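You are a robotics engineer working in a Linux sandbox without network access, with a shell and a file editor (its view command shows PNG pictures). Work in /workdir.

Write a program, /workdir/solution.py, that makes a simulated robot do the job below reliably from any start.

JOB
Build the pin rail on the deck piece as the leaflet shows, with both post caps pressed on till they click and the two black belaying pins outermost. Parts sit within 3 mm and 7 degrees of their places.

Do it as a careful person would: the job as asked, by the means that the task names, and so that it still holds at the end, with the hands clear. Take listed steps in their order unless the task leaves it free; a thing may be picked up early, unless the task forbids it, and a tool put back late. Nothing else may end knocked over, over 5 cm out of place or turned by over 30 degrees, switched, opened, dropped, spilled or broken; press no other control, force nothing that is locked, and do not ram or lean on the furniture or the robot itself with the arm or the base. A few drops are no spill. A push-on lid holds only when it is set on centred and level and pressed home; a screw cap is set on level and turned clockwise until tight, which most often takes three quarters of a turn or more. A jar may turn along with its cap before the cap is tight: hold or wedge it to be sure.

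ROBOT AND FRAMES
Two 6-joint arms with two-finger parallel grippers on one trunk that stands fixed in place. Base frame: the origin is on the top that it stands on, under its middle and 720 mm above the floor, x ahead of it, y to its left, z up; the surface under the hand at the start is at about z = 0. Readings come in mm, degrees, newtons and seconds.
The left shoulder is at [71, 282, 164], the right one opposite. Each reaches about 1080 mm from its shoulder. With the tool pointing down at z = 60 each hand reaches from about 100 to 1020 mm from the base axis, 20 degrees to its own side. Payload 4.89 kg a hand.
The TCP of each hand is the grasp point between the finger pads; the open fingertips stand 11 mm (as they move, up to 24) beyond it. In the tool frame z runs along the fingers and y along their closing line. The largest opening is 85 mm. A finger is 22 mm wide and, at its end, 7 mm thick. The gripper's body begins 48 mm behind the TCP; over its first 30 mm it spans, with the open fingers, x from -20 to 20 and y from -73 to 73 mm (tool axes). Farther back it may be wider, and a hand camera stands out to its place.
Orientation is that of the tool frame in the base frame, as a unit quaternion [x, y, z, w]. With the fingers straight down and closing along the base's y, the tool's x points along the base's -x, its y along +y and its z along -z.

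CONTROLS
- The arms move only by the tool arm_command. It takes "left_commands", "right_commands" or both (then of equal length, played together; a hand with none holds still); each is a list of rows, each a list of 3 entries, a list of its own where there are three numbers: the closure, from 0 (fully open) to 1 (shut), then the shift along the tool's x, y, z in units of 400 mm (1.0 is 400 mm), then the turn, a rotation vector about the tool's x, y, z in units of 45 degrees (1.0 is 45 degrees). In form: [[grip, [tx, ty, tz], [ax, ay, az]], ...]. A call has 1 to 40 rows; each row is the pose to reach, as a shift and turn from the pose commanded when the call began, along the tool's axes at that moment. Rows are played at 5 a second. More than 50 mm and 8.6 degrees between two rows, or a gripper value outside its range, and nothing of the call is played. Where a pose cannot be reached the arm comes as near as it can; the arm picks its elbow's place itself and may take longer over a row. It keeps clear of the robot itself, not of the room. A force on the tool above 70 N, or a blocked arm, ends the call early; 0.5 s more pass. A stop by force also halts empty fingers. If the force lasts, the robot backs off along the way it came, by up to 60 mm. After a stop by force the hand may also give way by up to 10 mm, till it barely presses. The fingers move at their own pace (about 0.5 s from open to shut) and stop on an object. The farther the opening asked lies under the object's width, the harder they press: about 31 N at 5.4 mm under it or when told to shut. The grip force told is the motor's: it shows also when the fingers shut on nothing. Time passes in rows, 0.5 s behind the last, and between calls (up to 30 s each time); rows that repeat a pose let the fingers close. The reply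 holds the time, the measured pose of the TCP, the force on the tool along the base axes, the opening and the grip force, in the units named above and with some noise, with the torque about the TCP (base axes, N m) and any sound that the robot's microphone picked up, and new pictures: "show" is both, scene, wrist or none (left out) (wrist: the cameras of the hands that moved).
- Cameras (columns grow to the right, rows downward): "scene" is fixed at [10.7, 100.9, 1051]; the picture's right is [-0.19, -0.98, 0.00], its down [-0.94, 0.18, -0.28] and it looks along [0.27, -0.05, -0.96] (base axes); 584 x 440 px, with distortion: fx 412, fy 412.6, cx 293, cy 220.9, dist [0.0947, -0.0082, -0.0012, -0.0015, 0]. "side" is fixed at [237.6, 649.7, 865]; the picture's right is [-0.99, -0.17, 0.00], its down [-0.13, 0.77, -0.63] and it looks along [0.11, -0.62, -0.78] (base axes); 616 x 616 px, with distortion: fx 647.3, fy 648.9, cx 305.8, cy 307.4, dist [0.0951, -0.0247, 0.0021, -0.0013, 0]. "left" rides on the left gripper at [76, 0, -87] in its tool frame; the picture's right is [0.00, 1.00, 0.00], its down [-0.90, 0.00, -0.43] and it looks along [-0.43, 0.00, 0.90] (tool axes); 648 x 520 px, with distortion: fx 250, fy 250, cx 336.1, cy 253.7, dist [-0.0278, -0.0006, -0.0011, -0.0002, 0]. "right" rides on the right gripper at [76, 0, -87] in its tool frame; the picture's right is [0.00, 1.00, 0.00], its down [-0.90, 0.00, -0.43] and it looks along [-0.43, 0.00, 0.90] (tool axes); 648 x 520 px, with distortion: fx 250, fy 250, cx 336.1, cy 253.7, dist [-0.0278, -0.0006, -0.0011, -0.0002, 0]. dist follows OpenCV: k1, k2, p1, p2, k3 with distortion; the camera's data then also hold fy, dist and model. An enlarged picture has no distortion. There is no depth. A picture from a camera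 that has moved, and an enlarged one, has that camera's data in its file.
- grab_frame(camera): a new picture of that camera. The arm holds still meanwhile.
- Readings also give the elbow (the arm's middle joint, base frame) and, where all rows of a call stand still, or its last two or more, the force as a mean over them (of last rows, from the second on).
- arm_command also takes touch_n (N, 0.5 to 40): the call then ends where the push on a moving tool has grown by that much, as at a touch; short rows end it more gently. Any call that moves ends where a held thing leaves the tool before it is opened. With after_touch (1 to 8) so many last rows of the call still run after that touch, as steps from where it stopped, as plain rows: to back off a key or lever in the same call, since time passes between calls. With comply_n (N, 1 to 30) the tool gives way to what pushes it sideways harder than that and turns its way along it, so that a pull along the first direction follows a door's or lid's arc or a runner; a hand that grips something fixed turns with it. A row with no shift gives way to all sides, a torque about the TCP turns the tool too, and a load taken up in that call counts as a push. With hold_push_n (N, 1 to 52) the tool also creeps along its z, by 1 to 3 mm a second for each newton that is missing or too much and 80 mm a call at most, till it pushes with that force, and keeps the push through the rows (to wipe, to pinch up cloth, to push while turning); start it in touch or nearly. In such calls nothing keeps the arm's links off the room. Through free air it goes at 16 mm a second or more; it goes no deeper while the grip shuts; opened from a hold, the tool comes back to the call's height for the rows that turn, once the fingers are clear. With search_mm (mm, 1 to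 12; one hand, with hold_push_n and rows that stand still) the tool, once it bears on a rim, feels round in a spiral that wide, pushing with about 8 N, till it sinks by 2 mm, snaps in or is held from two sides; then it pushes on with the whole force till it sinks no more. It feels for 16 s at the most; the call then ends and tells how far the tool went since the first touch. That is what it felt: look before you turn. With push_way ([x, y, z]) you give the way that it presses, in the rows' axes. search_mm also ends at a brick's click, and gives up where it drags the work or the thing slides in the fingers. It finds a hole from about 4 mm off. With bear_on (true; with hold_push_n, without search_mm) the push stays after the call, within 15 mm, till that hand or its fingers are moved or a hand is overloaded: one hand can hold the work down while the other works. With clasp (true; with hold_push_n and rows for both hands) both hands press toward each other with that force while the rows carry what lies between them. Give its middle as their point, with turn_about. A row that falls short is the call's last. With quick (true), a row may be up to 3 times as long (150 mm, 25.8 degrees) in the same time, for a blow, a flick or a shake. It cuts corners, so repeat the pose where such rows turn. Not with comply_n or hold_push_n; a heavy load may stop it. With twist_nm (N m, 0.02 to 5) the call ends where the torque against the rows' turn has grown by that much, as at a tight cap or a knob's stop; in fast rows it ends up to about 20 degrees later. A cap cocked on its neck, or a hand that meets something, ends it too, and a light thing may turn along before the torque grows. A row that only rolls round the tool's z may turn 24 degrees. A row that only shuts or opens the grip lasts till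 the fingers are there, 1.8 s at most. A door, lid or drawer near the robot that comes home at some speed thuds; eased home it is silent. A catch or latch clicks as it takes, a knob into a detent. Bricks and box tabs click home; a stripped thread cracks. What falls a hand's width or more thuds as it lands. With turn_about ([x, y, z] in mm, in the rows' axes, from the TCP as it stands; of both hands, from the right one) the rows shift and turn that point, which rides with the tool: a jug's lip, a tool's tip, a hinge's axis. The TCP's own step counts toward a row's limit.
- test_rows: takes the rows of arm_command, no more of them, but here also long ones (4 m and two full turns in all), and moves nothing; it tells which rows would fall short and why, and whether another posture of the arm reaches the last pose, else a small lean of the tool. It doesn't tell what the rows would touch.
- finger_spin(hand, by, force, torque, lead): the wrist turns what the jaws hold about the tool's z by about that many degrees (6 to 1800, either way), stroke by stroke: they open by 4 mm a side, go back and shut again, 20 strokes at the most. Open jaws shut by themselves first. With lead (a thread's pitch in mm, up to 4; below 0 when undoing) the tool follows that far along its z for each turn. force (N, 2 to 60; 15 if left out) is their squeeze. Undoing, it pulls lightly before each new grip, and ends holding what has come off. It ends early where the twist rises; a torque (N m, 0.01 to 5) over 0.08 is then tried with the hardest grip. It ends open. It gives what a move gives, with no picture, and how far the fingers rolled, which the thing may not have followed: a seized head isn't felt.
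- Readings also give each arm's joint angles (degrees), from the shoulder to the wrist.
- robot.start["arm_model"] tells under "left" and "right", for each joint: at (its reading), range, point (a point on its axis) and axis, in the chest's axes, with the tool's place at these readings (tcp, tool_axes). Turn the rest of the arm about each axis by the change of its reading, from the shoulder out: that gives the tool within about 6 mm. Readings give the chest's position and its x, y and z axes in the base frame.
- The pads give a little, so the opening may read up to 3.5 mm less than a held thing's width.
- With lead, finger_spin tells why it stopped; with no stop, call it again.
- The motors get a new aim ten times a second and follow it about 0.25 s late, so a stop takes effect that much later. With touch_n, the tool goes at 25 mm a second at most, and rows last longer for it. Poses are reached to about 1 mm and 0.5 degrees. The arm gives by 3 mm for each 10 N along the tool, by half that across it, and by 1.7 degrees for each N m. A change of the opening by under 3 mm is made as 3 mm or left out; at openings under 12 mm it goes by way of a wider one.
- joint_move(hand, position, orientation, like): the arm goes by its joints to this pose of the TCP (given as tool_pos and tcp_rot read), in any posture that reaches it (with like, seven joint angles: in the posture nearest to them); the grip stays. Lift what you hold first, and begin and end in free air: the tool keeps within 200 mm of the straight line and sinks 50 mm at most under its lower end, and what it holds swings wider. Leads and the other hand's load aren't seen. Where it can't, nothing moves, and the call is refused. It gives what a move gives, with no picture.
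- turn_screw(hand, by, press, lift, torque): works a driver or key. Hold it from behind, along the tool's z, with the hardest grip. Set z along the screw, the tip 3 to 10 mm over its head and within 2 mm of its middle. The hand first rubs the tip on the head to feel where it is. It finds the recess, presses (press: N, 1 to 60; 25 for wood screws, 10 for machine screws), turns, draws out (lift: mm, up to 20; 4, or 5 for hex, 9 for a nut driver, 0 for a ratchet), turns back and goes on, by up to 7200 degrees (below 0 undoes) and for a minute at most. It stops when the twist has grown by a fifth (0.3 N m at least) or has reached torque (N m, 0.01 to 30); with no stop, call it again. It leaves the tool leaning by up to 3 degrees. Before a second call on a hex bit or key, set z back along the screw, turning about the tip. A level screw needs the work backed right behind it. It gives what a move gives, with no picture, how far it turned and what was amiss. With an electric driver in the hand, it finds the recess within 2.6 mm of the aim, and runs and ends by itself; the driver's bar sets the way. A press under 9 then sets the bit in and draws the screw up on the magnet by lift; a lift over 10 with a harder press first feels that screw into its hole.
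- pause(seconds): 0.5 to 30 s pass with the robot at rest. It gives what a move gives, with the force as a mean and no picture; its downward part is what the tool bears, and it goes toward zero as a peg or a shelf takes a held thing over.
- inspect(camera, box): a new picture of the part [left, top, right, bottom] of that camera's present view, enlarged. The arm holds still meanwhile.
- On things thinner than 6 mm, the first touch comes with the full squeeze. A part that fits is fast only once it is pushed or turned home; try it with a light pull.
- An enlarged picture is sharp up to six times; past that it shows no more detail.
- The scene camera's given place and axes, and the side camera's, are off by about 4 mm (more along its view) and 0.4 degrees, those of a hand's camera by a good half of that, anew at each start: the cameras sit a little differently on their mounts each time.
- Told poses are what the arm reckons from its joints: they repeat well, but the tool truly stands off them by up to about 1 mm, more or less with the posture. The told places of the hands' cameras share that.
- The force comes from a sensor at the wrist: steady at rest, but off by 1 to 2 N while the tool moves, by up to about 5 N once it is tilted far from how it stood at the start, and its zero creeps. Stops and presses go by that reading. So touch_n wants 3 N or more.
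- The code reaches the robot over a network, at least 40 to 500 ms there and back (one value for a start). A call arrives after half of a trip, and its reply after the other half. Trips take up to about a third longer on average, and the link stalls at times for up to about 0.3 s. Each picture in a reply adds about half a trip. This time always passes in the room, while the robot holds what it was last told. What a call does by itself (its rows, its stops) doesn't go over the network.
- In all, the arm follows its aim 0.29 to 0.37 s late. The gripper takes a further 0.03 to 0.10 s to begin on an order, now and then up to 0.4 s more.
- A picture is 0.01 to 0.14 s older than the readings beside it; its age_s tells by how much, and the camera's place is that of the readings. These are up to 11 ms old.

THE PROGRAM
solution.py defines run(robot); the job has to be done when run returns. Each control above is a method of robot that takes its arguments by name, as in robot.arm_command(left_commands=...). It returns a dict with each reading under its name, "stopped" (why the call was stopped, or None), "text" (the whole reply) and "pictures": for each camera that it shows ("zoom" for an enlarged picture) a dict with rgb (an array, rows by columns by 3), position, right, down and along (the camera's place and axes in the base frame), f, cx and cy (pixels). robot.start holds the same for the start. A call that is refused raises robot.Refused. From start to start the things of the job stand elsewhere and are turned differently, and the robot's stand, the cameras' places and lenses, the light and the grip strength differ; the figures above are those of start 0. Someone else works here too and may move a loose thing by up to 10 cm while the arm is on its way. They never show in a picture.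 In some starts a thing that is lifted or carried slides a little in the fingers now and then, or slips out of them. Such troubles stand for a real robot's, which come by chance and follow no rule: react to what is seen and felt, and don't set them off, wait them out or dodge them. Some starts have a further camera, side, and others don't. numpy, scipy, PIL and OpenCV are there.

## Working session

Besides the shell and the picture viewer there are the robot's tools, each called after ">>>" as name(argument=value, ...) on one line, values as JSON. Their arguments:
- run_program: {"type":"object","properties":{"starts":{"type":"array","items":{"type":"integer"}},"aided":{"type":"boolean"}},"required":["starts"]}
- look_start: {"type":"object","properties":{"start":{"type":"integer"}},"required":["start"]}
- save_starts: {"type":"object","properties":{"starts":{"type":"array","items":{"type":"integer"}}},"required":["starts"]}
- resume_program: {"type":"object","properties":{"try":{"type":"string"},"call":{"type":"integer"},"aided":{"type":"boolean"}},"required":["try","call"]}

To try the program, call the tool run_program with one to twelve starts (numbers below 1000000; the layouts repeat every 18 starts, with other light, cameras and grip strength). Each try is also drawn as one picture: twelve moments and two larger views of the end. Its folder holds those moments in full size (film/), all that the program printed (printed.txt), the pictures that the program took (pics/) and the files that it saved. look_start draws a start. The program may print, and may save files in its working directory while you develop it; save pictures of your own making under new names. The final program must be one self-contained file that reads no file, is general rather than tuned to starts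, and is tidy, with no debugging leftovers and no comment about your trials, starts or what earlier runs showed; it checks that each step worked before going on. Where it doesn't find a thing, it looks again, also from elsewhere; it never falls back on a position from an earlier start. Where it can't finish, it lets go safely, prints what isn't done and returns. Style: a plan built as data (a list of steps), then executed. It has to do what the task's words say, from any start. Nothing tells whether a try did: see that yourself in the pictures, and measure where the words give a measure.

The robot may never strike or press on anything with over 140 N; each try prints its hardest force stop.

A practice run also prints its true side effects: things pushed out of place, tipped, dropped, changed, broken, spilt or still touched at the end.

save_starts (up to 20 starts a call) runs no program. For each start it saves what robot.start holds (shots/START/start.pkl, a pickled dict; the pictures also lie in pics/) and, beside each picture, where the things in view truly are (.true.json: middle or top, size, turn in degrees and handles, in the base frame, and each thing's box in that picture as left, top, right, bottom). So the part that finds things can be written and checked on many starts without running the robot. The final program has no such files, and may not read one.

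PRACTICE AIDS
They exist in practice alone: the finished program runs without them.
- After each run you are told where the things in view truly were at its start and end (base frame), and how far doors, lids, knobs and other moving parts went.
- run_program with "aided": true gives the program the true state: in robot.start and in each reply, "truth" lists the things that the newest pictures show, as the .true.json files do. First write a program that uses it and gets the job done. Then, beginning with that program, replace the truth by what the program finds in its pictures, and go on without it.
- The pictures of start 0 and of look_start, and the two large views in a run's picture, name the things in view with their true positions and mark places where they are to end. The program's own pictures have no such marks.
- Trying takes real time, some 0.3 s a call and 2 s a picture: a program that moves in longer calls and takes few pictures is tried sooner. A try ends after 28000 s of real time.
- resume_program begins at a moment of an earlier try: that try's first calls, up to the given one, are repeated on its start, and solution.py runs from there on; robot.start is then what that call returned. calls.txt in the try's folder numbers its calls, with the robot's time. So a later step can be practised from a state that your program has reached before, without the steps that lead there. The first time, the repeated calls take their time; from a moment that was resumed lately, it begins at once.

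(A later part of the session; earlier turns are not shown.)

```bash
cd /workdir && ls && wc -l src/*.py debug.py && cat src/a_geometry.py src/b_models.py
```

```text
base.py
build.sh
debug.py
dev.py
ed.py
ex1.py
ex2.py
ex3.py
ex4.py
ex5.py
lg.py
mont.py
offl.py
pics
runs
shots
solution.py
src
start0
tmp
  213 src/a_geometry.py
  120 src/b_models.py
  375 src/c_vision.py
  177 src/d_arm.py
  264 src/e_bench.py
  446 src/f_job.py
  102 debug.py
 1697 total
"""Builds the pin rail: two posts, the rail, two pressed-on caps and six belaying pins.

The parts are known by shape and colour. Their outlines are fitted to the pictures of
the hand cameras, and every move is checked against the model of the bench that results.
Lengths are in mm and angles in degrees; a pose is a 4 x 4 matrix in the base frame.
"""
from collections import namedtuple
from contextlib import suppress
from functools import lru_cache
from itertools import islice, product

import cv2
import numpy as np
from numpy.linalg import inv, norm
from scipy.optimize import minimize
from scipy.spatial import ConvexHull
from scipy.spatial.transform import Rotation

# ---------------------------------------------------------------- geometry

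UP = np.array([0.0, 0.0, 1.0])


def shift(x=0.0, y=0.0, z=0.0):
    pose = np.eye(4)
    pose[:3, 3] = x, y, z
    return pose


def turn(x=0.0, y=0.0, z=0.0):
    """The pose that turns by a rotation vector."""
    pose = np.eye(4)
    pose[:3, :3] = cv2.Rodrigues(np.radians([x, y, z]))[0]
    return pose


def turn_of(pose):
    return Rotation.from_matrix(pose[:3, :3]).as_rotvec(degrees=True)


def carry(pose, points):
    return np.asarray(points) @ pose[:3, :3].T + pose[:3, 3]


def placed(pose, point):
    """The same orientation at another point."""
    return shift(*(point - pose[:3, 3])) @ pose


def raised(pose, height):
    return shift(z=height) @ pose


def nudged(pose, frame, step):
    """The pose after a shift (step[:3]) and a turn (step[3:]) in the axes of a frame."""
    return frame @ shift(*step[:3]) @ turn(*step[3:]) @ inv(frame) @ pose


def unit(vectors):
    return vectors / (norm(vectors, axis=-1, keepdims=True) + 1e-12)


def dot(a, b):
    return (a * b).sum(-1)


def angle(a, b):
    return np.degrees(np.arccos(np.clip(unit(a) @ unit(b), -1, 1)))


def swing(a, b):
    """The smallest turn that takes direction a to direction b."""
    return turn(*unit(np.cross(a, b)) * angle(a, b))


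def apart(a, b):
    """The distance and the angle between two poses."""
    return norm(a[:3, 3] - b[:3, 3]), norm(turn_of(inv(a) @ b))


def between(a, b, share):
    """The pose that lies a share of the straight way from one pose to another."""
    return shift(*(b - a)[:3, 3] * share) @ a @ turn(*turn_of(inv(a) @ b) * share)


def box(xs, ys, zs):
    return np.array(list(product(xs, ys, zs)), float)


def square(half, z):
    return np.array([[half, half, z], [-half, half, z], [-half, -half, z], [half, -half, z]], float)


def circle(radius, z, sides=24):
    arc = np.arange(sides) * 2 * np.pi / sides
    return np.stack([radius * np.cos(arc), radius * np.sin(arc), np.full(sides, float(z))], 1)


def lathe(ring, *profiles):
    """One convex piece for each profile of (radius, z) pairs."""
    return [np.vstack([ring(*level) for level in profile]) for profile in profiles]


def swept(points, offsets):
    return (points[:, None] + np.asarray(offsets, float)).reshape(-1, 3)


class Solid:
    """A union of convex pieces of one colour, with sample points along its edges.

    Holes are rings of points, anticlockwise as seen from outside, drawn on a face.
    """

    def __init__(self, pieces, colour=None, spacing=1.5, holes=()):
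        self.pieces, self.colour = pieces, colour
        self.corners = np.vstack(pieces)
        self.splits = np.cumsum([len(piece) for piece in pieces])[:-1]
        self.low, self.high = self.corners.min(0), self.corners.max(0)
        planes, edges = [], []
        for piece in pieces:
            hull = ConvexHull(piece)
            normals = hull.equations[:, :3]
            planes.append(np.unique(hull.equations.round(5), axis=0))
            for face, k in product(range(len(normals)), range(3)):
                other = hull.neighbors[face, k]
                if face < other and normals[face] @ normals[other] < 0.9999:
                    a, b = piece[np.delete(hull.simplices[face], k)]
                    edges.append((a, b, normals[face], normals[other], False))
        for ring in holes:
            normal = unit(np.cross(ring[1] - ring[0], ring[2] - ring[1]))
            for a, b in zip(ring, np.roll(ring, -1, 0)):
                edges.append((a, b, normal, unit(np.cross(normal, b - a)), True))
        self.planes = np.vstack(planes)
        self.firsts = np.cumsum([0] + [len(group) for group in planes[:-1]])
        samples = []
        for a, b, one, two, rim in edges:
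            count = int(np.ceil(norm(b - a) / (1.5 if rim else spacing)))
            samples += [(a + (b - a) * (k + 0.5) / count, unit(b - a), one, two, rim)
                        for k in range(count)]
        self.points, self.tangents, self.one, self.two, self.rim = map(np.array, zip(*samples))

    def distance(self, points, reach):
        """The distance of each point from the solid, negative inside, and at most reach."""
        result = np.full(len(points), float(reach))
        near = ((points > self.low - reach) & (points < self.high + reach)).all(1)
        if near.any():
            heights = points[near] @ self.planes[:, :3].T + self.planes[:, 3]
            result[near] = np.maximum.reduceat(heights, self.firsts, 1).min(1)
        return np.minimum(result, reach)

    def entry(self, eye, points):
        """The share of the way from the eye to each point at which the solid is entered."""
        slopes = (points - eye) @ self.planes[:, :3].T + 1e-12
        shares = -(self.planes[:, :3] @ eye + self.planes[:, 3]) / slopes
        first = np.maximum.reduceat(np.where(slopes < 0, shares, -np.inf), self.firsts, 1)
        last = np.minimum.reduceat(np.where(slopes > 0, shares, np.inf), self.firsts, 1)
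        return np.where((first < last) & (first > 0), first, np.inf).min(1)

    def outline(self, eye):
        """Points on the outline and on the rims of holes, and the way out at each."""
        rays = unit(self.points - eye)
        one, two = dot(self.one, rays), dot(self.two, rays)
        keep = np.where(self.rim, one < -0.3, one * two < 0)
        points, rim = self.points[keep], self.rim[keep]
        out = unit(np.cross(self.tangents[keep], rays[keep]))
        out *= np.sign(dot(out, self.two[keep] + self.one[keep] * ~rim[:, None]))[:, None]
        free = rim | np.isinf(self.entry(eye, points + 0.1 * out))
        return points[free], out[free], rim[free]


class Body:
    """Solids at a pose; a part of the kit also has a kind."""

    def __init__(self, solids, pose=np.eye(4), kind=None):
        self.solids, self.pose, self.kind = solids, pose, kind
        self.corners = np.vstack([solid.corners for solid in solids])
        self.middle = (self.corners.min(0) + self.corners.max(0)) / 2
        self.radius = norm(self.corners - self.middle, axis=1).max()
        self.ends = box((0,), (0,), (self.corners[:, 2].min(), self.corners[:, 2].max()))

    @property
    def centre(self):
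        return carry(self.pose, self.middle)

    @property
    def extent(self):
        return carry(self.pose, self.corners)

    @property
    def points(self):
        return carry(self.pose, np.vstack([self.corners] + [solid.points for solid in self.solids]))

    def at(self, pose):
        return Body(self.solids, pose, self.kind)

    def distance(self, points, reach):
        local = carry(inv(self.pose), points)
        return np.min([solid.distance(local, reach) for solid in self.solids], 0)

    def hides(self, eye, points):
        back = inv(self.pose)
        eye, points = carry(back, eye), carry(back, points)
        return np.min([solid.entry(eye, points) for solid in self.solids], 0) < 0.99

    def meets(self, other, margin):
        """Whether two bodies come nearer to each other than the margin."""
        mine, theirs = self.extent, other.extent
        if max((mine.min(0) - theirs.max(0)).max(), (theirs.min(0) - mine.max(0)).max()) > margin:
            return False
        return any(a.distance(b.points, margin).min() < margin
                   for a, b in ((other, self), (self, other)))


# ---------------------------------------------------------------- the kit and the robot

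BOARD_TOP = 9.0
DECK_ON_BOARD = shift(x=-10, z=26)
MORTISES = (-104, 104)
PIN_HOLES = (-70, -42, -14, 14, 42, 70)
CAP_HEIGHT = 24.4


def block(half, low, high, bevel=0.6):
    """A square block with eased edges."""
    inner = (bevel - half, half - bevel)
    return swept(box(inner, inner, (low + bevel, high - bevel)),
                 np.vstack([np.eye(3), -np.eye(3)]) * bevel)


def post_solids():
    blocks = [block(11, 15, 36), block(11, 70, 80)]
    tenons = lathe(square, [(5.5, 0), (7, 1.5), (7, 15)], [(6, 80), (6, 92.5), (4.5, 94)])
    turning = lathe(circle, [(10, 36), (7, 40)], [(7, 40), (10.5, 50), (7, 66)], [(7, 66), (10, 70)])
    stud = lathe(circle, [(3, 94), (3, 100.5), (1.8, 102.2)])
    return [Solid(blocks + tenons + turning, "red"), Solid(stud, "brass", 0.8)]


def rail_solids():
    """The rail lies along z; its holes run along x."""
    faces = [turn(y=90), turn(y=-90)]
    bar = carry(faces[0], swept(box((-117, 117), (-10, 10), (-7, 7)), circle(3, 0, 12)))
    holes = [square(6.35, 7) + (at, 0, 0) for at in MORTISES]
    holes += [circle(3.3, 7, 16) + (at, 0, 0) for at in PIN_HOLES]
    return [Solid([bar], "brown", 3, [carry(face, ring) for face in faces for ring in holes])]


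def cap_solids():
    return [Solid(lathe(circle, [(10, 0), (10, 12), (6, 14.4)],
                        [(6, 14.4), (8, 18.4), (6.5, 22.4), (2, CAP_HEIGHT)]), "brass")]


def pin_solids(colour):
    return [Solid(lathe(circle, [(1.4, 0), (3, 3), (3, 32)], [(5.5, 32), (5.5, 34), (3.8, 37)],
                        [(3.8, 37), (6, 53), (4.8, 59), (1.8, 61)]), colour)]


def holders(spots, half, height, bore):
    """The sockets on the board in which parts stand upright."""
    solid = Solid(lathe(square, [(half, 0), (half, height)]), "grey", holes=[square(bore, height)])
    return [Body([solid], shift(x, y)) for x, y in spots]


# A kind of part has its long axis along z.
#   spins and flips: the turns about z and about x that leave it the same
#   grips: where along z it is held for seating, and depth: how far from the fingertips
#   entry: how far above its seat it first touches, and push: the force in N that ends its descent
Kind = namedtuple("Kind", "name solids spins flips grips depth entry push holders")
ROUND = range(0, 360, 30)
POST = Kind("post", post_solids(), (0, 90, 180, 270), (0,), (75,), 19, 15, 12,
            holders([(50, 175), (50, 230)], 13, 12, 7.3))
RAIL = Kind("rail", rail_solids(), (0, 180), (0, 180), (0, 12, -12, 25, -25, 38, -38, 55, -55),
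            5, 22, 8, [])
CAP = Kind("cap", cap_solids(), ROUND, (0,), (6, 9), 4, 6, 6, [])
WOODEN_PIN = Kind("wooden pin", pin_solids("yellow"), ROUND, (0,), (52,), 13, 32, 4,
                  holders(product((-75, -10, 55), (-175, -230)), 10, 22, 3.3))
BLACK_PIN = WOODEN_PIN._replace(name="black pin", solids=pin_solids("black"))

BOARD = [Solid([box((-125, 125), (-260, 260), (-0.5, 0))], "blue", 8),
         Solid([box((-125, 125), (-260, 260), (-BOARD_TOP, -0.5))]
               + [holder.extent for holder in POST.holders + WOODEN_PIN.holders], None, 5)]
DECK = [Solid([box((-35, 35), (-125, 125), (-16, 0))], "tan", 3,
              [square(7.2, 0) + (0, at, 0) for at in MORTISES]),
        Solid([box((-35, 35), (-125, 125), (-26, -16))], None, 5)]
SHEET = np.array([[-96, -210, 3], [-96, 210, 3], [56, 210, 265], [56, -210, 265]], float)
LEAFLET = [Solid([np.vstack([SHEET, box((-96, 97), (-210, 210), (0,))])], None, 10)]
TRUNK = [Solid(lathe(circle, [(52, 0), (52, 80)])
               + [box((-100, 78), (-32, 32), (75, 115)),
                  swept(square(22, 0), [(-12, 0, 110), (-130, 0, 620)])], None, 8)]

OPEN = 85
DOWN = turn(y=180)
LINK_RADIUS = 60
RIGHT_WALL = -515


def room(front, right):
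    """The bench top, and the nearest that the walls of its corner can be."""
    across, along, high = (-900, 900), (-400, 1200), (0, 900)
    return [Body([Solid([slab], None, 400)]) for slab in (
        box(along, across, (-200, 0)), box((front, front + 400), across, high),
        box(along, (right - 400, right), high))]


def fingertip(gap):
    """How far the fingertips stand beyond the TCP at an opening."""
    return np.sqrt(57.15 ** 2 - (gap / 2 - 5.2) ** 2) - 32.8


def pads(gap):
    """The two finger plates as they look, with their rounded tips."""
    tip, rounding = fingertip(gap), carry(turn(x=90), circle(5, 0))
    faces = (gap / 2, gap / 2 + 6.5)
    plate = np.vstack([swept(box((-6, 6), faces, (tip - 5,)), rounding),
                       box((-11, 11), faces, (tip - 37.5,))])
    return [Solid([plate, plate * (1, -1, 1)], "finger", 1.0)]


@lru_cache(maxsize=None)
def gripper(gap):
    """The room that the hand takes up: the finger plates, and the rest."""
    tip, y = fingertip(gap), gap / 2
    plate = box((-11, 11), (y, y + 7), (tip - 38, tip))
    finger = [box((-9, 9), (y + 6, y + 14), (tip - 40, tip - 5)),
              np.vstack([box((-20, 20), (y + 2, y + 14), (tip - 37,)),
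                         box((-20, 20), (y + 31,), (tip - 42,)),
                         box((-20, 20), (8, 62 + y / 4), (tip - 84, tip - 102))])]
    rest = [box((-20, 20), (-20, 20), (-85, -48)), box((-58, 0), (-19, 19), (-124, -83)),
            np.vstack([circle(40, -78, 12), circle(40, -170, 12)]),
            box((38, 101), (-17, 17), (-130, -85))]
    return [Solid([plate, plate * (1, -1, 1)], None, 2.5),
            Solid(finger + [piece * (1, -1, 1) for piece in finger] + rest, None, 5)]
```

```bash
cd /workdir && cat src/c_vision.py
```

```text
# ---------------------------------------------------------------- seeing

# A colour is a test on log(red / green), log(green / blue) and brightness beside the deck's.
COLOURS = {
    "blue": lambda u, v, light: u + 0.5 * v < -0.07,
    "grey": lambda u, v, light: (abs(u) < 0.08) & (abs(v - 0.04) < 0.08) & (light > 0.3),
    "tan": lambda u, v, light: (u > 0.07) & (u < 0.33) & (v > 0.2) & (v < 0.48) & (light > 0.35),
    "red": lambda u, v, light: (u > 0.45) & (u > 2.1 * v),
    "brown": lambda u, v, light: (u > 0.27) & (u > np.minimum(v + 0.03, 0.6 * v + 0.15))
                                 & (u < 2.5 * v),
    "brass": lambda u, v, light: v > np.clip(1.6 * u + 0.28, 0.25, np.maximum(0.62, 1.4 * u)),
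    "yellow": lambda u, v, light: (v > np.clip(1.5 * u + 0.14, 0.44, 0.7)) & (v < 1) & (u > 0.03)
                                  & (u < 0.5),
    "black": lambda u, v, light: (light < 0.5) & (u > -0.1) & (u < 0.36)
                                 & (v < 0.5 * u + np.where(light < 0.2, 0.12, 0.015)),
    "finger": lambda u, v, light: (light < 0.7) & (abs(u - 0.06) < 0.14) & (v < 0.2),
}
LOOKALIKE = {"red": "brown", "brown": "red", "brass": "yellow", "yellow": "brass"}
DECK_HUE = np.array([0.2, 0.31])
CELL = 4
FINE = (1.5, 1, 0.5, 0.5)
WIDE = (4, 3) + FINE
EDGE_BIAS = 0.25
FOUND = 0.55

Blob = namedtuple("Blob", "likeness spot heading")


class Freedom:
    """How far things that move as one may be off: shifts and turns in the axes of a frame."""

    def __init__(self, frame, *spread):
        self.frame, self.spread = frame, np.array(spread, float)


def hues(rgb):
    logs = np.log(rgb + 4.0)
    return logs[..., :2] - logs[..., 1:]


def camera_pose(picture):
    pose = shift(*picture["position"])
    axes = np.transpose([picture[key] for key in ("right", "down", "along")])
    pose[:3, :3] = Rotation.from_matrix(axes).as_matrix()
    return pose


def lens_matrix(picture):
    return np.array([[picture["f"], 0, picture["cx"] - 0.5],
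                     [0, picture.get("fy", picture["f"]), picture["cy"] - 0.5], [0, 0, 1]])


class View:
    """A picture without distortion, its camera, and the bodies that may block its sight."""

    def __init__(self, picture, mount=np.eye(4), tan=None, blockers=()):
        self.tan, self.blockers = tan, list(blockers)
        self.pose = camera_pose(picture) @ mount
        self.lens = lens_matrix(picture)
        rgb = np.float32(picture["rgb"])
        if picture.get("dist") is not None:
            rgb = cv2.undistort(rgb, self.lens, np.asarray(picture["dist"], float))
        self.rgb = cv2.GaussianBlur(rgb, (0, 0), 0.8)
        self.size = np.array(rgb.shape[1::-1])
        self.masks = {}

    @property
    def eye(self):
        return self.pose[:3, 3]

    def pixels(self, points):
        seen = (points - self.eye) @ self.pose[:3, :3] @ self.lens.T
        return seen[..., :2] / np.maximum(seen[..., 2:], 1.0)

    def grain(self, points):
        """The width of a pixel at each point."""
        return np.maximum((points - self.eye) @ self.pose[:3, 2], 1.0) / self.lens[0, 0]

    def sample(self, image, points):
        pixels = np.float32(self.pixels(points))
        return cv2.remap(image, pixels, None, cv2.INTER_LINEAR, borderMode=cv2.BORDER_REPLICATE)

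    def shows(self, points, *bodies):
        """Which points lie in the picture with nothing but the given bodies before them."""
        pixels = self.pixels(points)
        shown = ((pixels > 4) & (pixels < self.size - 5)).all(1)
        rays = unit(points - self.eye)
        for blocker in self.blockers:
            misses = norm(np.cross(rays, blocker.centre - self.eye), axis=1)
            near = shown & (misses < blocker.radius)
            if blocker not in bodies and near.any():
                shown[near] = ~blocker.hides(self.eye, points[near])
        return shown

    def read_tan(self, deck):
        """Takes this camera's brightness and colour cast from the deck."""
        points = carry(deck.pose, box(range(-24, 25, 4), range(-80, 81, 10), (0,)))
        points = points[self.shows(points)] if self.shows(points).any() else points
        self.tan, self.masks = np.median(self.sample(self.rgb, points[None])[0], 0) + 1e-3, {}
        return self.tan

    def mask(self, colour):
        if colour not in self.masks:
            u, v = (hues(self.rgb) - hues(self.tan) + DECK_HUE).transpose(2, 0, 1)
            self.masks[colour] = np.float32(COLOURS[colour](u, v, self.rgb[..., 1] / self.tan[1]))
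        return self.masks[colour]

    def cells(self, point, normal):
        """Where the middles of the coarse picture's cells meet a plane."""
        columns, rows = (np.arange(count) * CELL + (CELL - 1) / 2 for count in self.size // CELL)
        pixels = np.insert(np.stack(np.meshgrid(columns, rows), -1), 2, 1, -1)
        rays = pixels @ inv(self.lens).T @ self.pose[:3, :3].T
        depths = dot(point - self.eye, normal) / np.maximum(rays @ normal, 1e-3)
        return self.eye + rays * depths[..., None]

    def silhouette(self, solid, pose):
        canvas = np.zeros(self.size[::-1] // CELL, np.uint8)
        corners = carry(pose, solid.corners)
        if ((corners - self.eye) @ self.pose[:3, 2]).min() > 1:
            pixels = np.int32(np.clip((self.pixels(corners) + 0.5) / CELL - 0.5, -3e3, 3e3) * 16)
            for piece in np.split(pixels, solid.splits):
                cv2.fillConvexPoly(canvas, cv2.convexHull(piece), 1, cv2.LINE_8, 4)
        return canvas > 0

    def evidence(self, body, normal):
        """A coarse picture: 1 where it has a body's colour, -1 where not, 0 where it can't tell."""
        colour, cells = body.solids[0].colour, self.cells(body.centre, normal)
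        whole = self.mask(colour)[:cells.shape[0] * CELL, :cells.shape[1] * CELL]
        votes = 2 * cv2.resize(whole, cells.shape[1::-1], interpolation=cv2.INTER_AREA) - 1
        coloured = [other for other in self.blockers if other.solids[0].colour]
        for other in coloured:
            for solid in other.solids:
                if other is not body and solid.colour in (colour, LOOKALIKE.get(colour, colour)):
                    taken = cv2.dilate(np.uint8(self.silhouette(solid, other.pose)), None)
                    votes[(taken > 0) & (votes > 0)] = 0
        for chosen, bodies in ((votes > 0, coloured), (votes < 0, [body])):
            votes[chosen] *= self.shows(cells[chosen], *bodies)
        return votes


def find_edges(view, body, solid, reach):
    """Outline points of a solid, the way out at each, and how far out the picture has its edge.

    The distance is NaN where the picture shows no edge within reach.
    """
    points, out, rim = solid.outline(carry(inv(body.pose), view.eye))
    points, out = carry(body.pose, points), out @ body.pose[:3, :3].T
    keep = view.shows(points + 0.5 * out, body) & ~(rim & (reach > max(FINE)))
    others = [other for other in body.solids if other is not solid]
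    if others and keep.any():
        keep[keep] = ~Body(others, body.pose).hides(view.eye, (points + 0.3 * out)[keep])
    points, out, rim = points[keep], out[keep], rim[keep]
    if len(points) == 0:
        return points, out, np.zeros(0)
    grain = view.grain(points)
    count = int(np.clip(reach / np.median(grain), 3, 30)) + 3
    ticks = np.arange(-count, count + 1)
    pitch = np.maximum(grain, reach / 30)
    across = points[:, None] + (pitch[:, None] * ticks)[..., None] * out[:, None]
    rgb = view.sample(view.rgb, across)
    member = view.sample(view.mask(solid.colour), across)
    slope = norm(np.gradient(rgb, axis=1), axis=2)
    strength = slope / (rgb.mean(2) + 25)
    before, after = np.roll(slope, 1, 1), np.roll(slope, -1, 1)
    inside = (np.roll(member, 2, 1) + np.roll(member, 3, 1)) / 2
    outside = (np.roll(member, -2, 1) + np.roll(member, -3, 1)) / 2 * ~rim[:, None]
    merit = (np.minimum(strength, 0.12) * (0.15 + inside) * (1.3 - outside)
             * np.exp(-(ticks / count) ** 2) * (abs(ticks) <= count - 3)
             * ((slope >= before) & (slope > after) & (strength > 0.04)))
    best = np.arange(len(points)), merit.argmax(1)
    peak = (after - before)[best] / (2 * (2 * slope - before - after)[best] + 1e-9)
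    return points, out, np.where(merit[best] > 0, (ticks[best[1]] + peak) * pitch, np.nan)


def levers(frame, points, out):
    """How far each point moves along its direction for a step in a frame."""
    moments = np.radians(np.cross(points - frame[:3, 3], out))
    return np.hstack([out @ frame[:3, :3], moments @ frame[:3, :3]])


def fit(sights, free, reaches=WIDE):
    """Moves bodies and cameras until the outlines lie on the edges in the pictures.

    Sights are (view, body) pairs; free gives the freedom of each body or view that may move.
    In each sight the body may also look a little thicker or thinner than it is.
    Returns the share of the visible outline that then lies on an edge.
    """
    starts = {thing: thing.pose for thing in free}
    slots = {freedom: len(sights) + 6 * k + np.arange(6)
             for k, freedom in enumerate(dict.fromkeys(free.values()))}
    spreads = np.concatenate([[EDGE_BIAS] * len(sights)] + [freedom.spread for freedom in slots])
    state = np.zeros(len(spreads))
    for reach in reaches:
        rows, gaps, grains = [], [], []
        for k, (view, body) in enumerate(sights):
            for solid in (solid for solid in body.solids if solid.colour):
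                points, out, gap = find_edges(view, body, solid, reach)
                row = np.zeros((len(points), len(state)))
                row[:, k] = 1
                for thing, sign in ((body, 1), (view, -1)):
                    if thing in free:
                        row[:, slots[free[thing]]] = sign * levers(free[thing].frame, points, out)
                rows.append(row)
                gaps.append(gap)
                grains.append(view.grain(points))
        rows, gaps = np.vstack(rows), np.concatenate(gaps)
        noise = np.hypot(0.12, 0.5 * np.concatenate(grains))
        found, gaps = np.isfinite(gaps), np.nan_to_num(gaps)
        step = np.zeros(len(state))
        for slack in (1, 0.5, 0.25, 0.1, 0.1):
            misses = (gaps - rows @ step) / np.maximum(noise, slack * reach)
            weighted = rows.T * found / (1 + misses ** 2) / (2 * noise) ** 2
            step = np.linalg.solve(weighted @ rows + np.diag(spreads ** -2),
                                   weighted @ gaps - state / spreads ** 2)
        state[len(sights):] += step[len(sights):]
        for thing, start in starts.items():
            thing.pose = nudged(start, free[thing].frame, state[slots[free[thing]]])
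    return (found & (abs(gaps - rows @ step) < 2.5 * noise)).sum() / max(len(gaps), 15)


def filled(views, body):
    """The share of what should be seen of a body that has its colour."""
    solid = body.solids[0]
    points = carry(body.pose, solid.points * (0.7, 0.7, 1))
    samples = np.concatenate([view.sample(view.mask(solid.colour), points[None])[0]
                              [view.shows(points, body)] for view in views])
    return samples.sum() / max(len(samples), 15)


def match(views, body, freedom, reaches=WIDE):
    """Fits a body to the pictures and tells how well they bear it out, from 0 to 1."""
    poses = [view.pose for view in views]
    play = dict.fromkeys(views[1:], Freedom(shift(*body.centre), 0.3, 0.3, 0.3, 0.1, 0.1, 0.1))
    share = fit([(view, body) for view in views], {body: freedom, **play}, reaches)
    share *= min(1, filled(views, body) / 0.5)
    for view, pose in zip(views, poses):
        view.pose = pose
    return share


class Search:
    """A search for a body in pictures, from guesses that may be far off."""

    def __init__(self, views, body):
        self.views, self.body, self.finds = views, body, [(0, 0, body.pose)]
        self.evidence = {view: view.evidence(body, view.pose[:3, 2]) for view in views}

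    def overlap(self, pose):
        """How well the body's silhouettes at a pose cover its colour."""
        return sum(votes[view.silhouette(self.body.solids[0], pose)].sum()
                   for view, votes in self.evidence.items())

    def improve(self, pose, freedom):
        """A pose nearby at which the silhouettes cover the colour better."""
        def loss(step):
            moved = nudged(pose, freedom.frame, step * freedom.spread)
            return 0.001 * step @ step - self.overlap(moved) / area

        area = sum(view.silhouette(self.body.solids[0], pose).sum() for view in self.views) + 1
        best = np.zeros(6)
        for size in (1.0, -0.5):
            options = {"initial_simplex": best + size * np.eye(7, 6, -1), "maxfev": 150}
            best = minimize(loss, best, method="Nelder-Mead", options=options).x
        return nudged(pose, freedom.frame, best * freedom.spread)

    def try_out(self, pose, freedom, trust=1.0):
        self.body.pose = pose
        sureness = match(self.views, self.body, freedom)
        self.finds.append((trust * sureness ** 2 * self.overlap(self.body.pose), sureness,
                           self.body.pose))

    def conclude(self):
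        """Leaves the body at the best find and tells how sure that is."""
        _, sureness, self.body.pose = max(self.finds, key=lambda find: find[0])
        return sureness


def track(views, body, freedom, *ranges):
    """Finds a body where it is thought to be, or at steps away from there, in six ranges."""
    search, start = Search(views, body), body.pose
    guesses = [nudged(start, freedom.frame, step) for step in product(*ranges)] if ranges else [start]
    search.try_out(start, freedom, 1.15)
    for guess in sorted(guesses, key=search.overlap)[-3:]:
        search.try_out(search.improve(guess, freedom), freedom)
    return search.conclude()


def find_held(views, part, hand):
    """Finds a part that may have slid or turned between the fingers of a hand."""
    return track(views, part, Freedom(hand @ shift(z=12), 2, 0.5, 2, 1, 3, 1), range(-30, 31, 6),
                 [0], range(-48, 13, 6), [0], range(-60, 61, 15), [0])


def resting(part, heading):
    """Poses about its middle in which a part may stand, or lie more or less along a heading."""
    ways = [(yaw, 0, 0) for yaw in range(0, 360, 45)]
    ways += product((0, 180), (-35, -15, 15, 35), (0,))
    ways += product((0, 180), (0,), part.radius * np.array([-0.6, -0.3, 0.3, 0.6]))
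    lying = [turn(z=heading + yaw) @ turn(y=90 + pitch) @ shift(z=along)
             for yaw, pitch, along in ways]
    return [pose @ shift(*-part.middle) for pose in [np.eye(4)] + lying]


def blobs(view, kind, height=20):
    """Patches of colour that may be a part of this kind at about this height."""
    part = Body(kind.solids, kind=kind)
    part.pose = shift(z=height - part.middle[2])
    votes, cells = view.evidence(part, -UP), view.cells(part.centre, -UP)
    count, labels = cv2.connectedComponents(cv2.dilate(np.uint8(votes > 0), None))
    side = np.ptp(part.corners, axis=0)[1:].prod()
    for label in range(1, count):
        patch = (labels == label) & (votes > 0)
        spot, size = cells[patch].mean(0), patch.sum()
        if size > 2 and 0.12 < size * (CELL * view.grain(spot)) ** 2 / side < 3:
            x, y = np.linalg.eigh(np.cov(cells[patch][:, :2].T))[1][:, 1]
            heading = np.degrees(np.arctan2(y, x))
            best = max(votes[view.silhouette(kind.solids[0], shift(*spot) @ pose)].sum()
                       for pose in resting(part, heading))
            yield Blob(best / size, spot, heading)


def locate(views, kind, near):
    """The part of this kind that two pictures show near a point, or None."""
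    part = Body(kind.solids, kind=kind)
    part.pose = shift(*near - part.middle)
    search, guesses = Search(views, part), []
    for view in views:
        found = sorted(blobs(view, kind, near[2]),
                       key=lambda blob: norm(blob.spot - near) - 50 * blob.likeness)
        for blob, height in product(found[:2], range(5, 130, 8)):
            spot = view.eye + (blob.spot - view.eye) * (height - view.eye[2]) / (near - view.eye)[2]
            guesses.append([shift(*spot) @ pose for pose in resting(part, blob.heading)])
    if not guesses:
        return None
    upright, *lying = (max(poses, key=search.overlap) for poses in zip(*guesses))
    for guess, lean in [(upright, 1)] + [(pose, 8) for pose in sorted(lying, key=search.overlap)[-4:]]:
        frame = guess @ shift(*part.middle)
        rough = search.improve(guess, Freedom(frame, 4, 4, 3 + part.radius / 10, lean, lean, 1))
        for spin in (0,) if kind.spins is ROUND else range(0, kind.spins[1], 15):
            frame = rough @ shift(*part.middle)
            search.try_out(rough @ turn(z=spin), Freedom(frame, 3, 3, 3, lean / 2, lean / 2, 6))
    return part if search.conclude() > FOUND else None


def find_board(view):
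    """The board's pose: a blue field with the tan deck on it, as seen from above."""
    grid = box(range(-100, 900, 5), range(-600, 600, 5), (BOARD_TOP,)).reshape(200, -1, 3)
    redness = hues(view.sample(view.rgb, grid))[..., 0]
    redness = np.clip(redness - np.median(redness[20:140, 30:-30]), -0.12, 0.12)
    patch = box(range(-290, 291, 5), range(-290, 291, 5), (0,)).reshape(117, 117, 3)
    results = []
    for yaw in range(-90, 90, 3):
        x, y = abs(carry(turn(z=-yaw), patch)[..., :2]).transpose(2, 0, 1)
        template = np.float32(3.0 * ((x < 35) & (y < 125)) - ((x < 125) & (y < 260)))
        _, score, _, (column, row) = cv2.minMaxLoc(cv2.filter2D(redness, -1, template))
        results.append((score, shift(*grid[row, column]) @ turn(z=yaw)))
    return max(results, key=lambda result: result[0])[1]


def find_leaflet(view, board):
    """The leaflet's pose: where a sheet of its size is brighter than what lies round it."""
    ends = np.roll(SHEET, -1, 0)
    rim = np.concatenate(np.linspace(SHEET, ends, 18)[1:-1])
    inward = np.tile(unit(np.roll(ends - SHEET, -1, 0)), (16, 1)) * 4
    tones = np.log(view.rgb.sum(2) + 30)
    spots = box(range(180, 420, 4), range(-240, 241, 4), (0,)) + (*board.pose[:2, 3], 0)
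    results = []
    for yaw in np.arange(-21, 22, 1.5):
        inner, outer = (view.sample(tones, spots[:, None] + carry(turn(z=yaw), rim + side * inward))
                        for side in (1, -1))
        scores = np.clip(inner - outer, -0.03, 0.12).mean(1)
        results.append((scores.max(), shift(*spots[scores.argmax()]) @ turn(z=yaw)))
    return max(results, key=lambda result: result[0])
```

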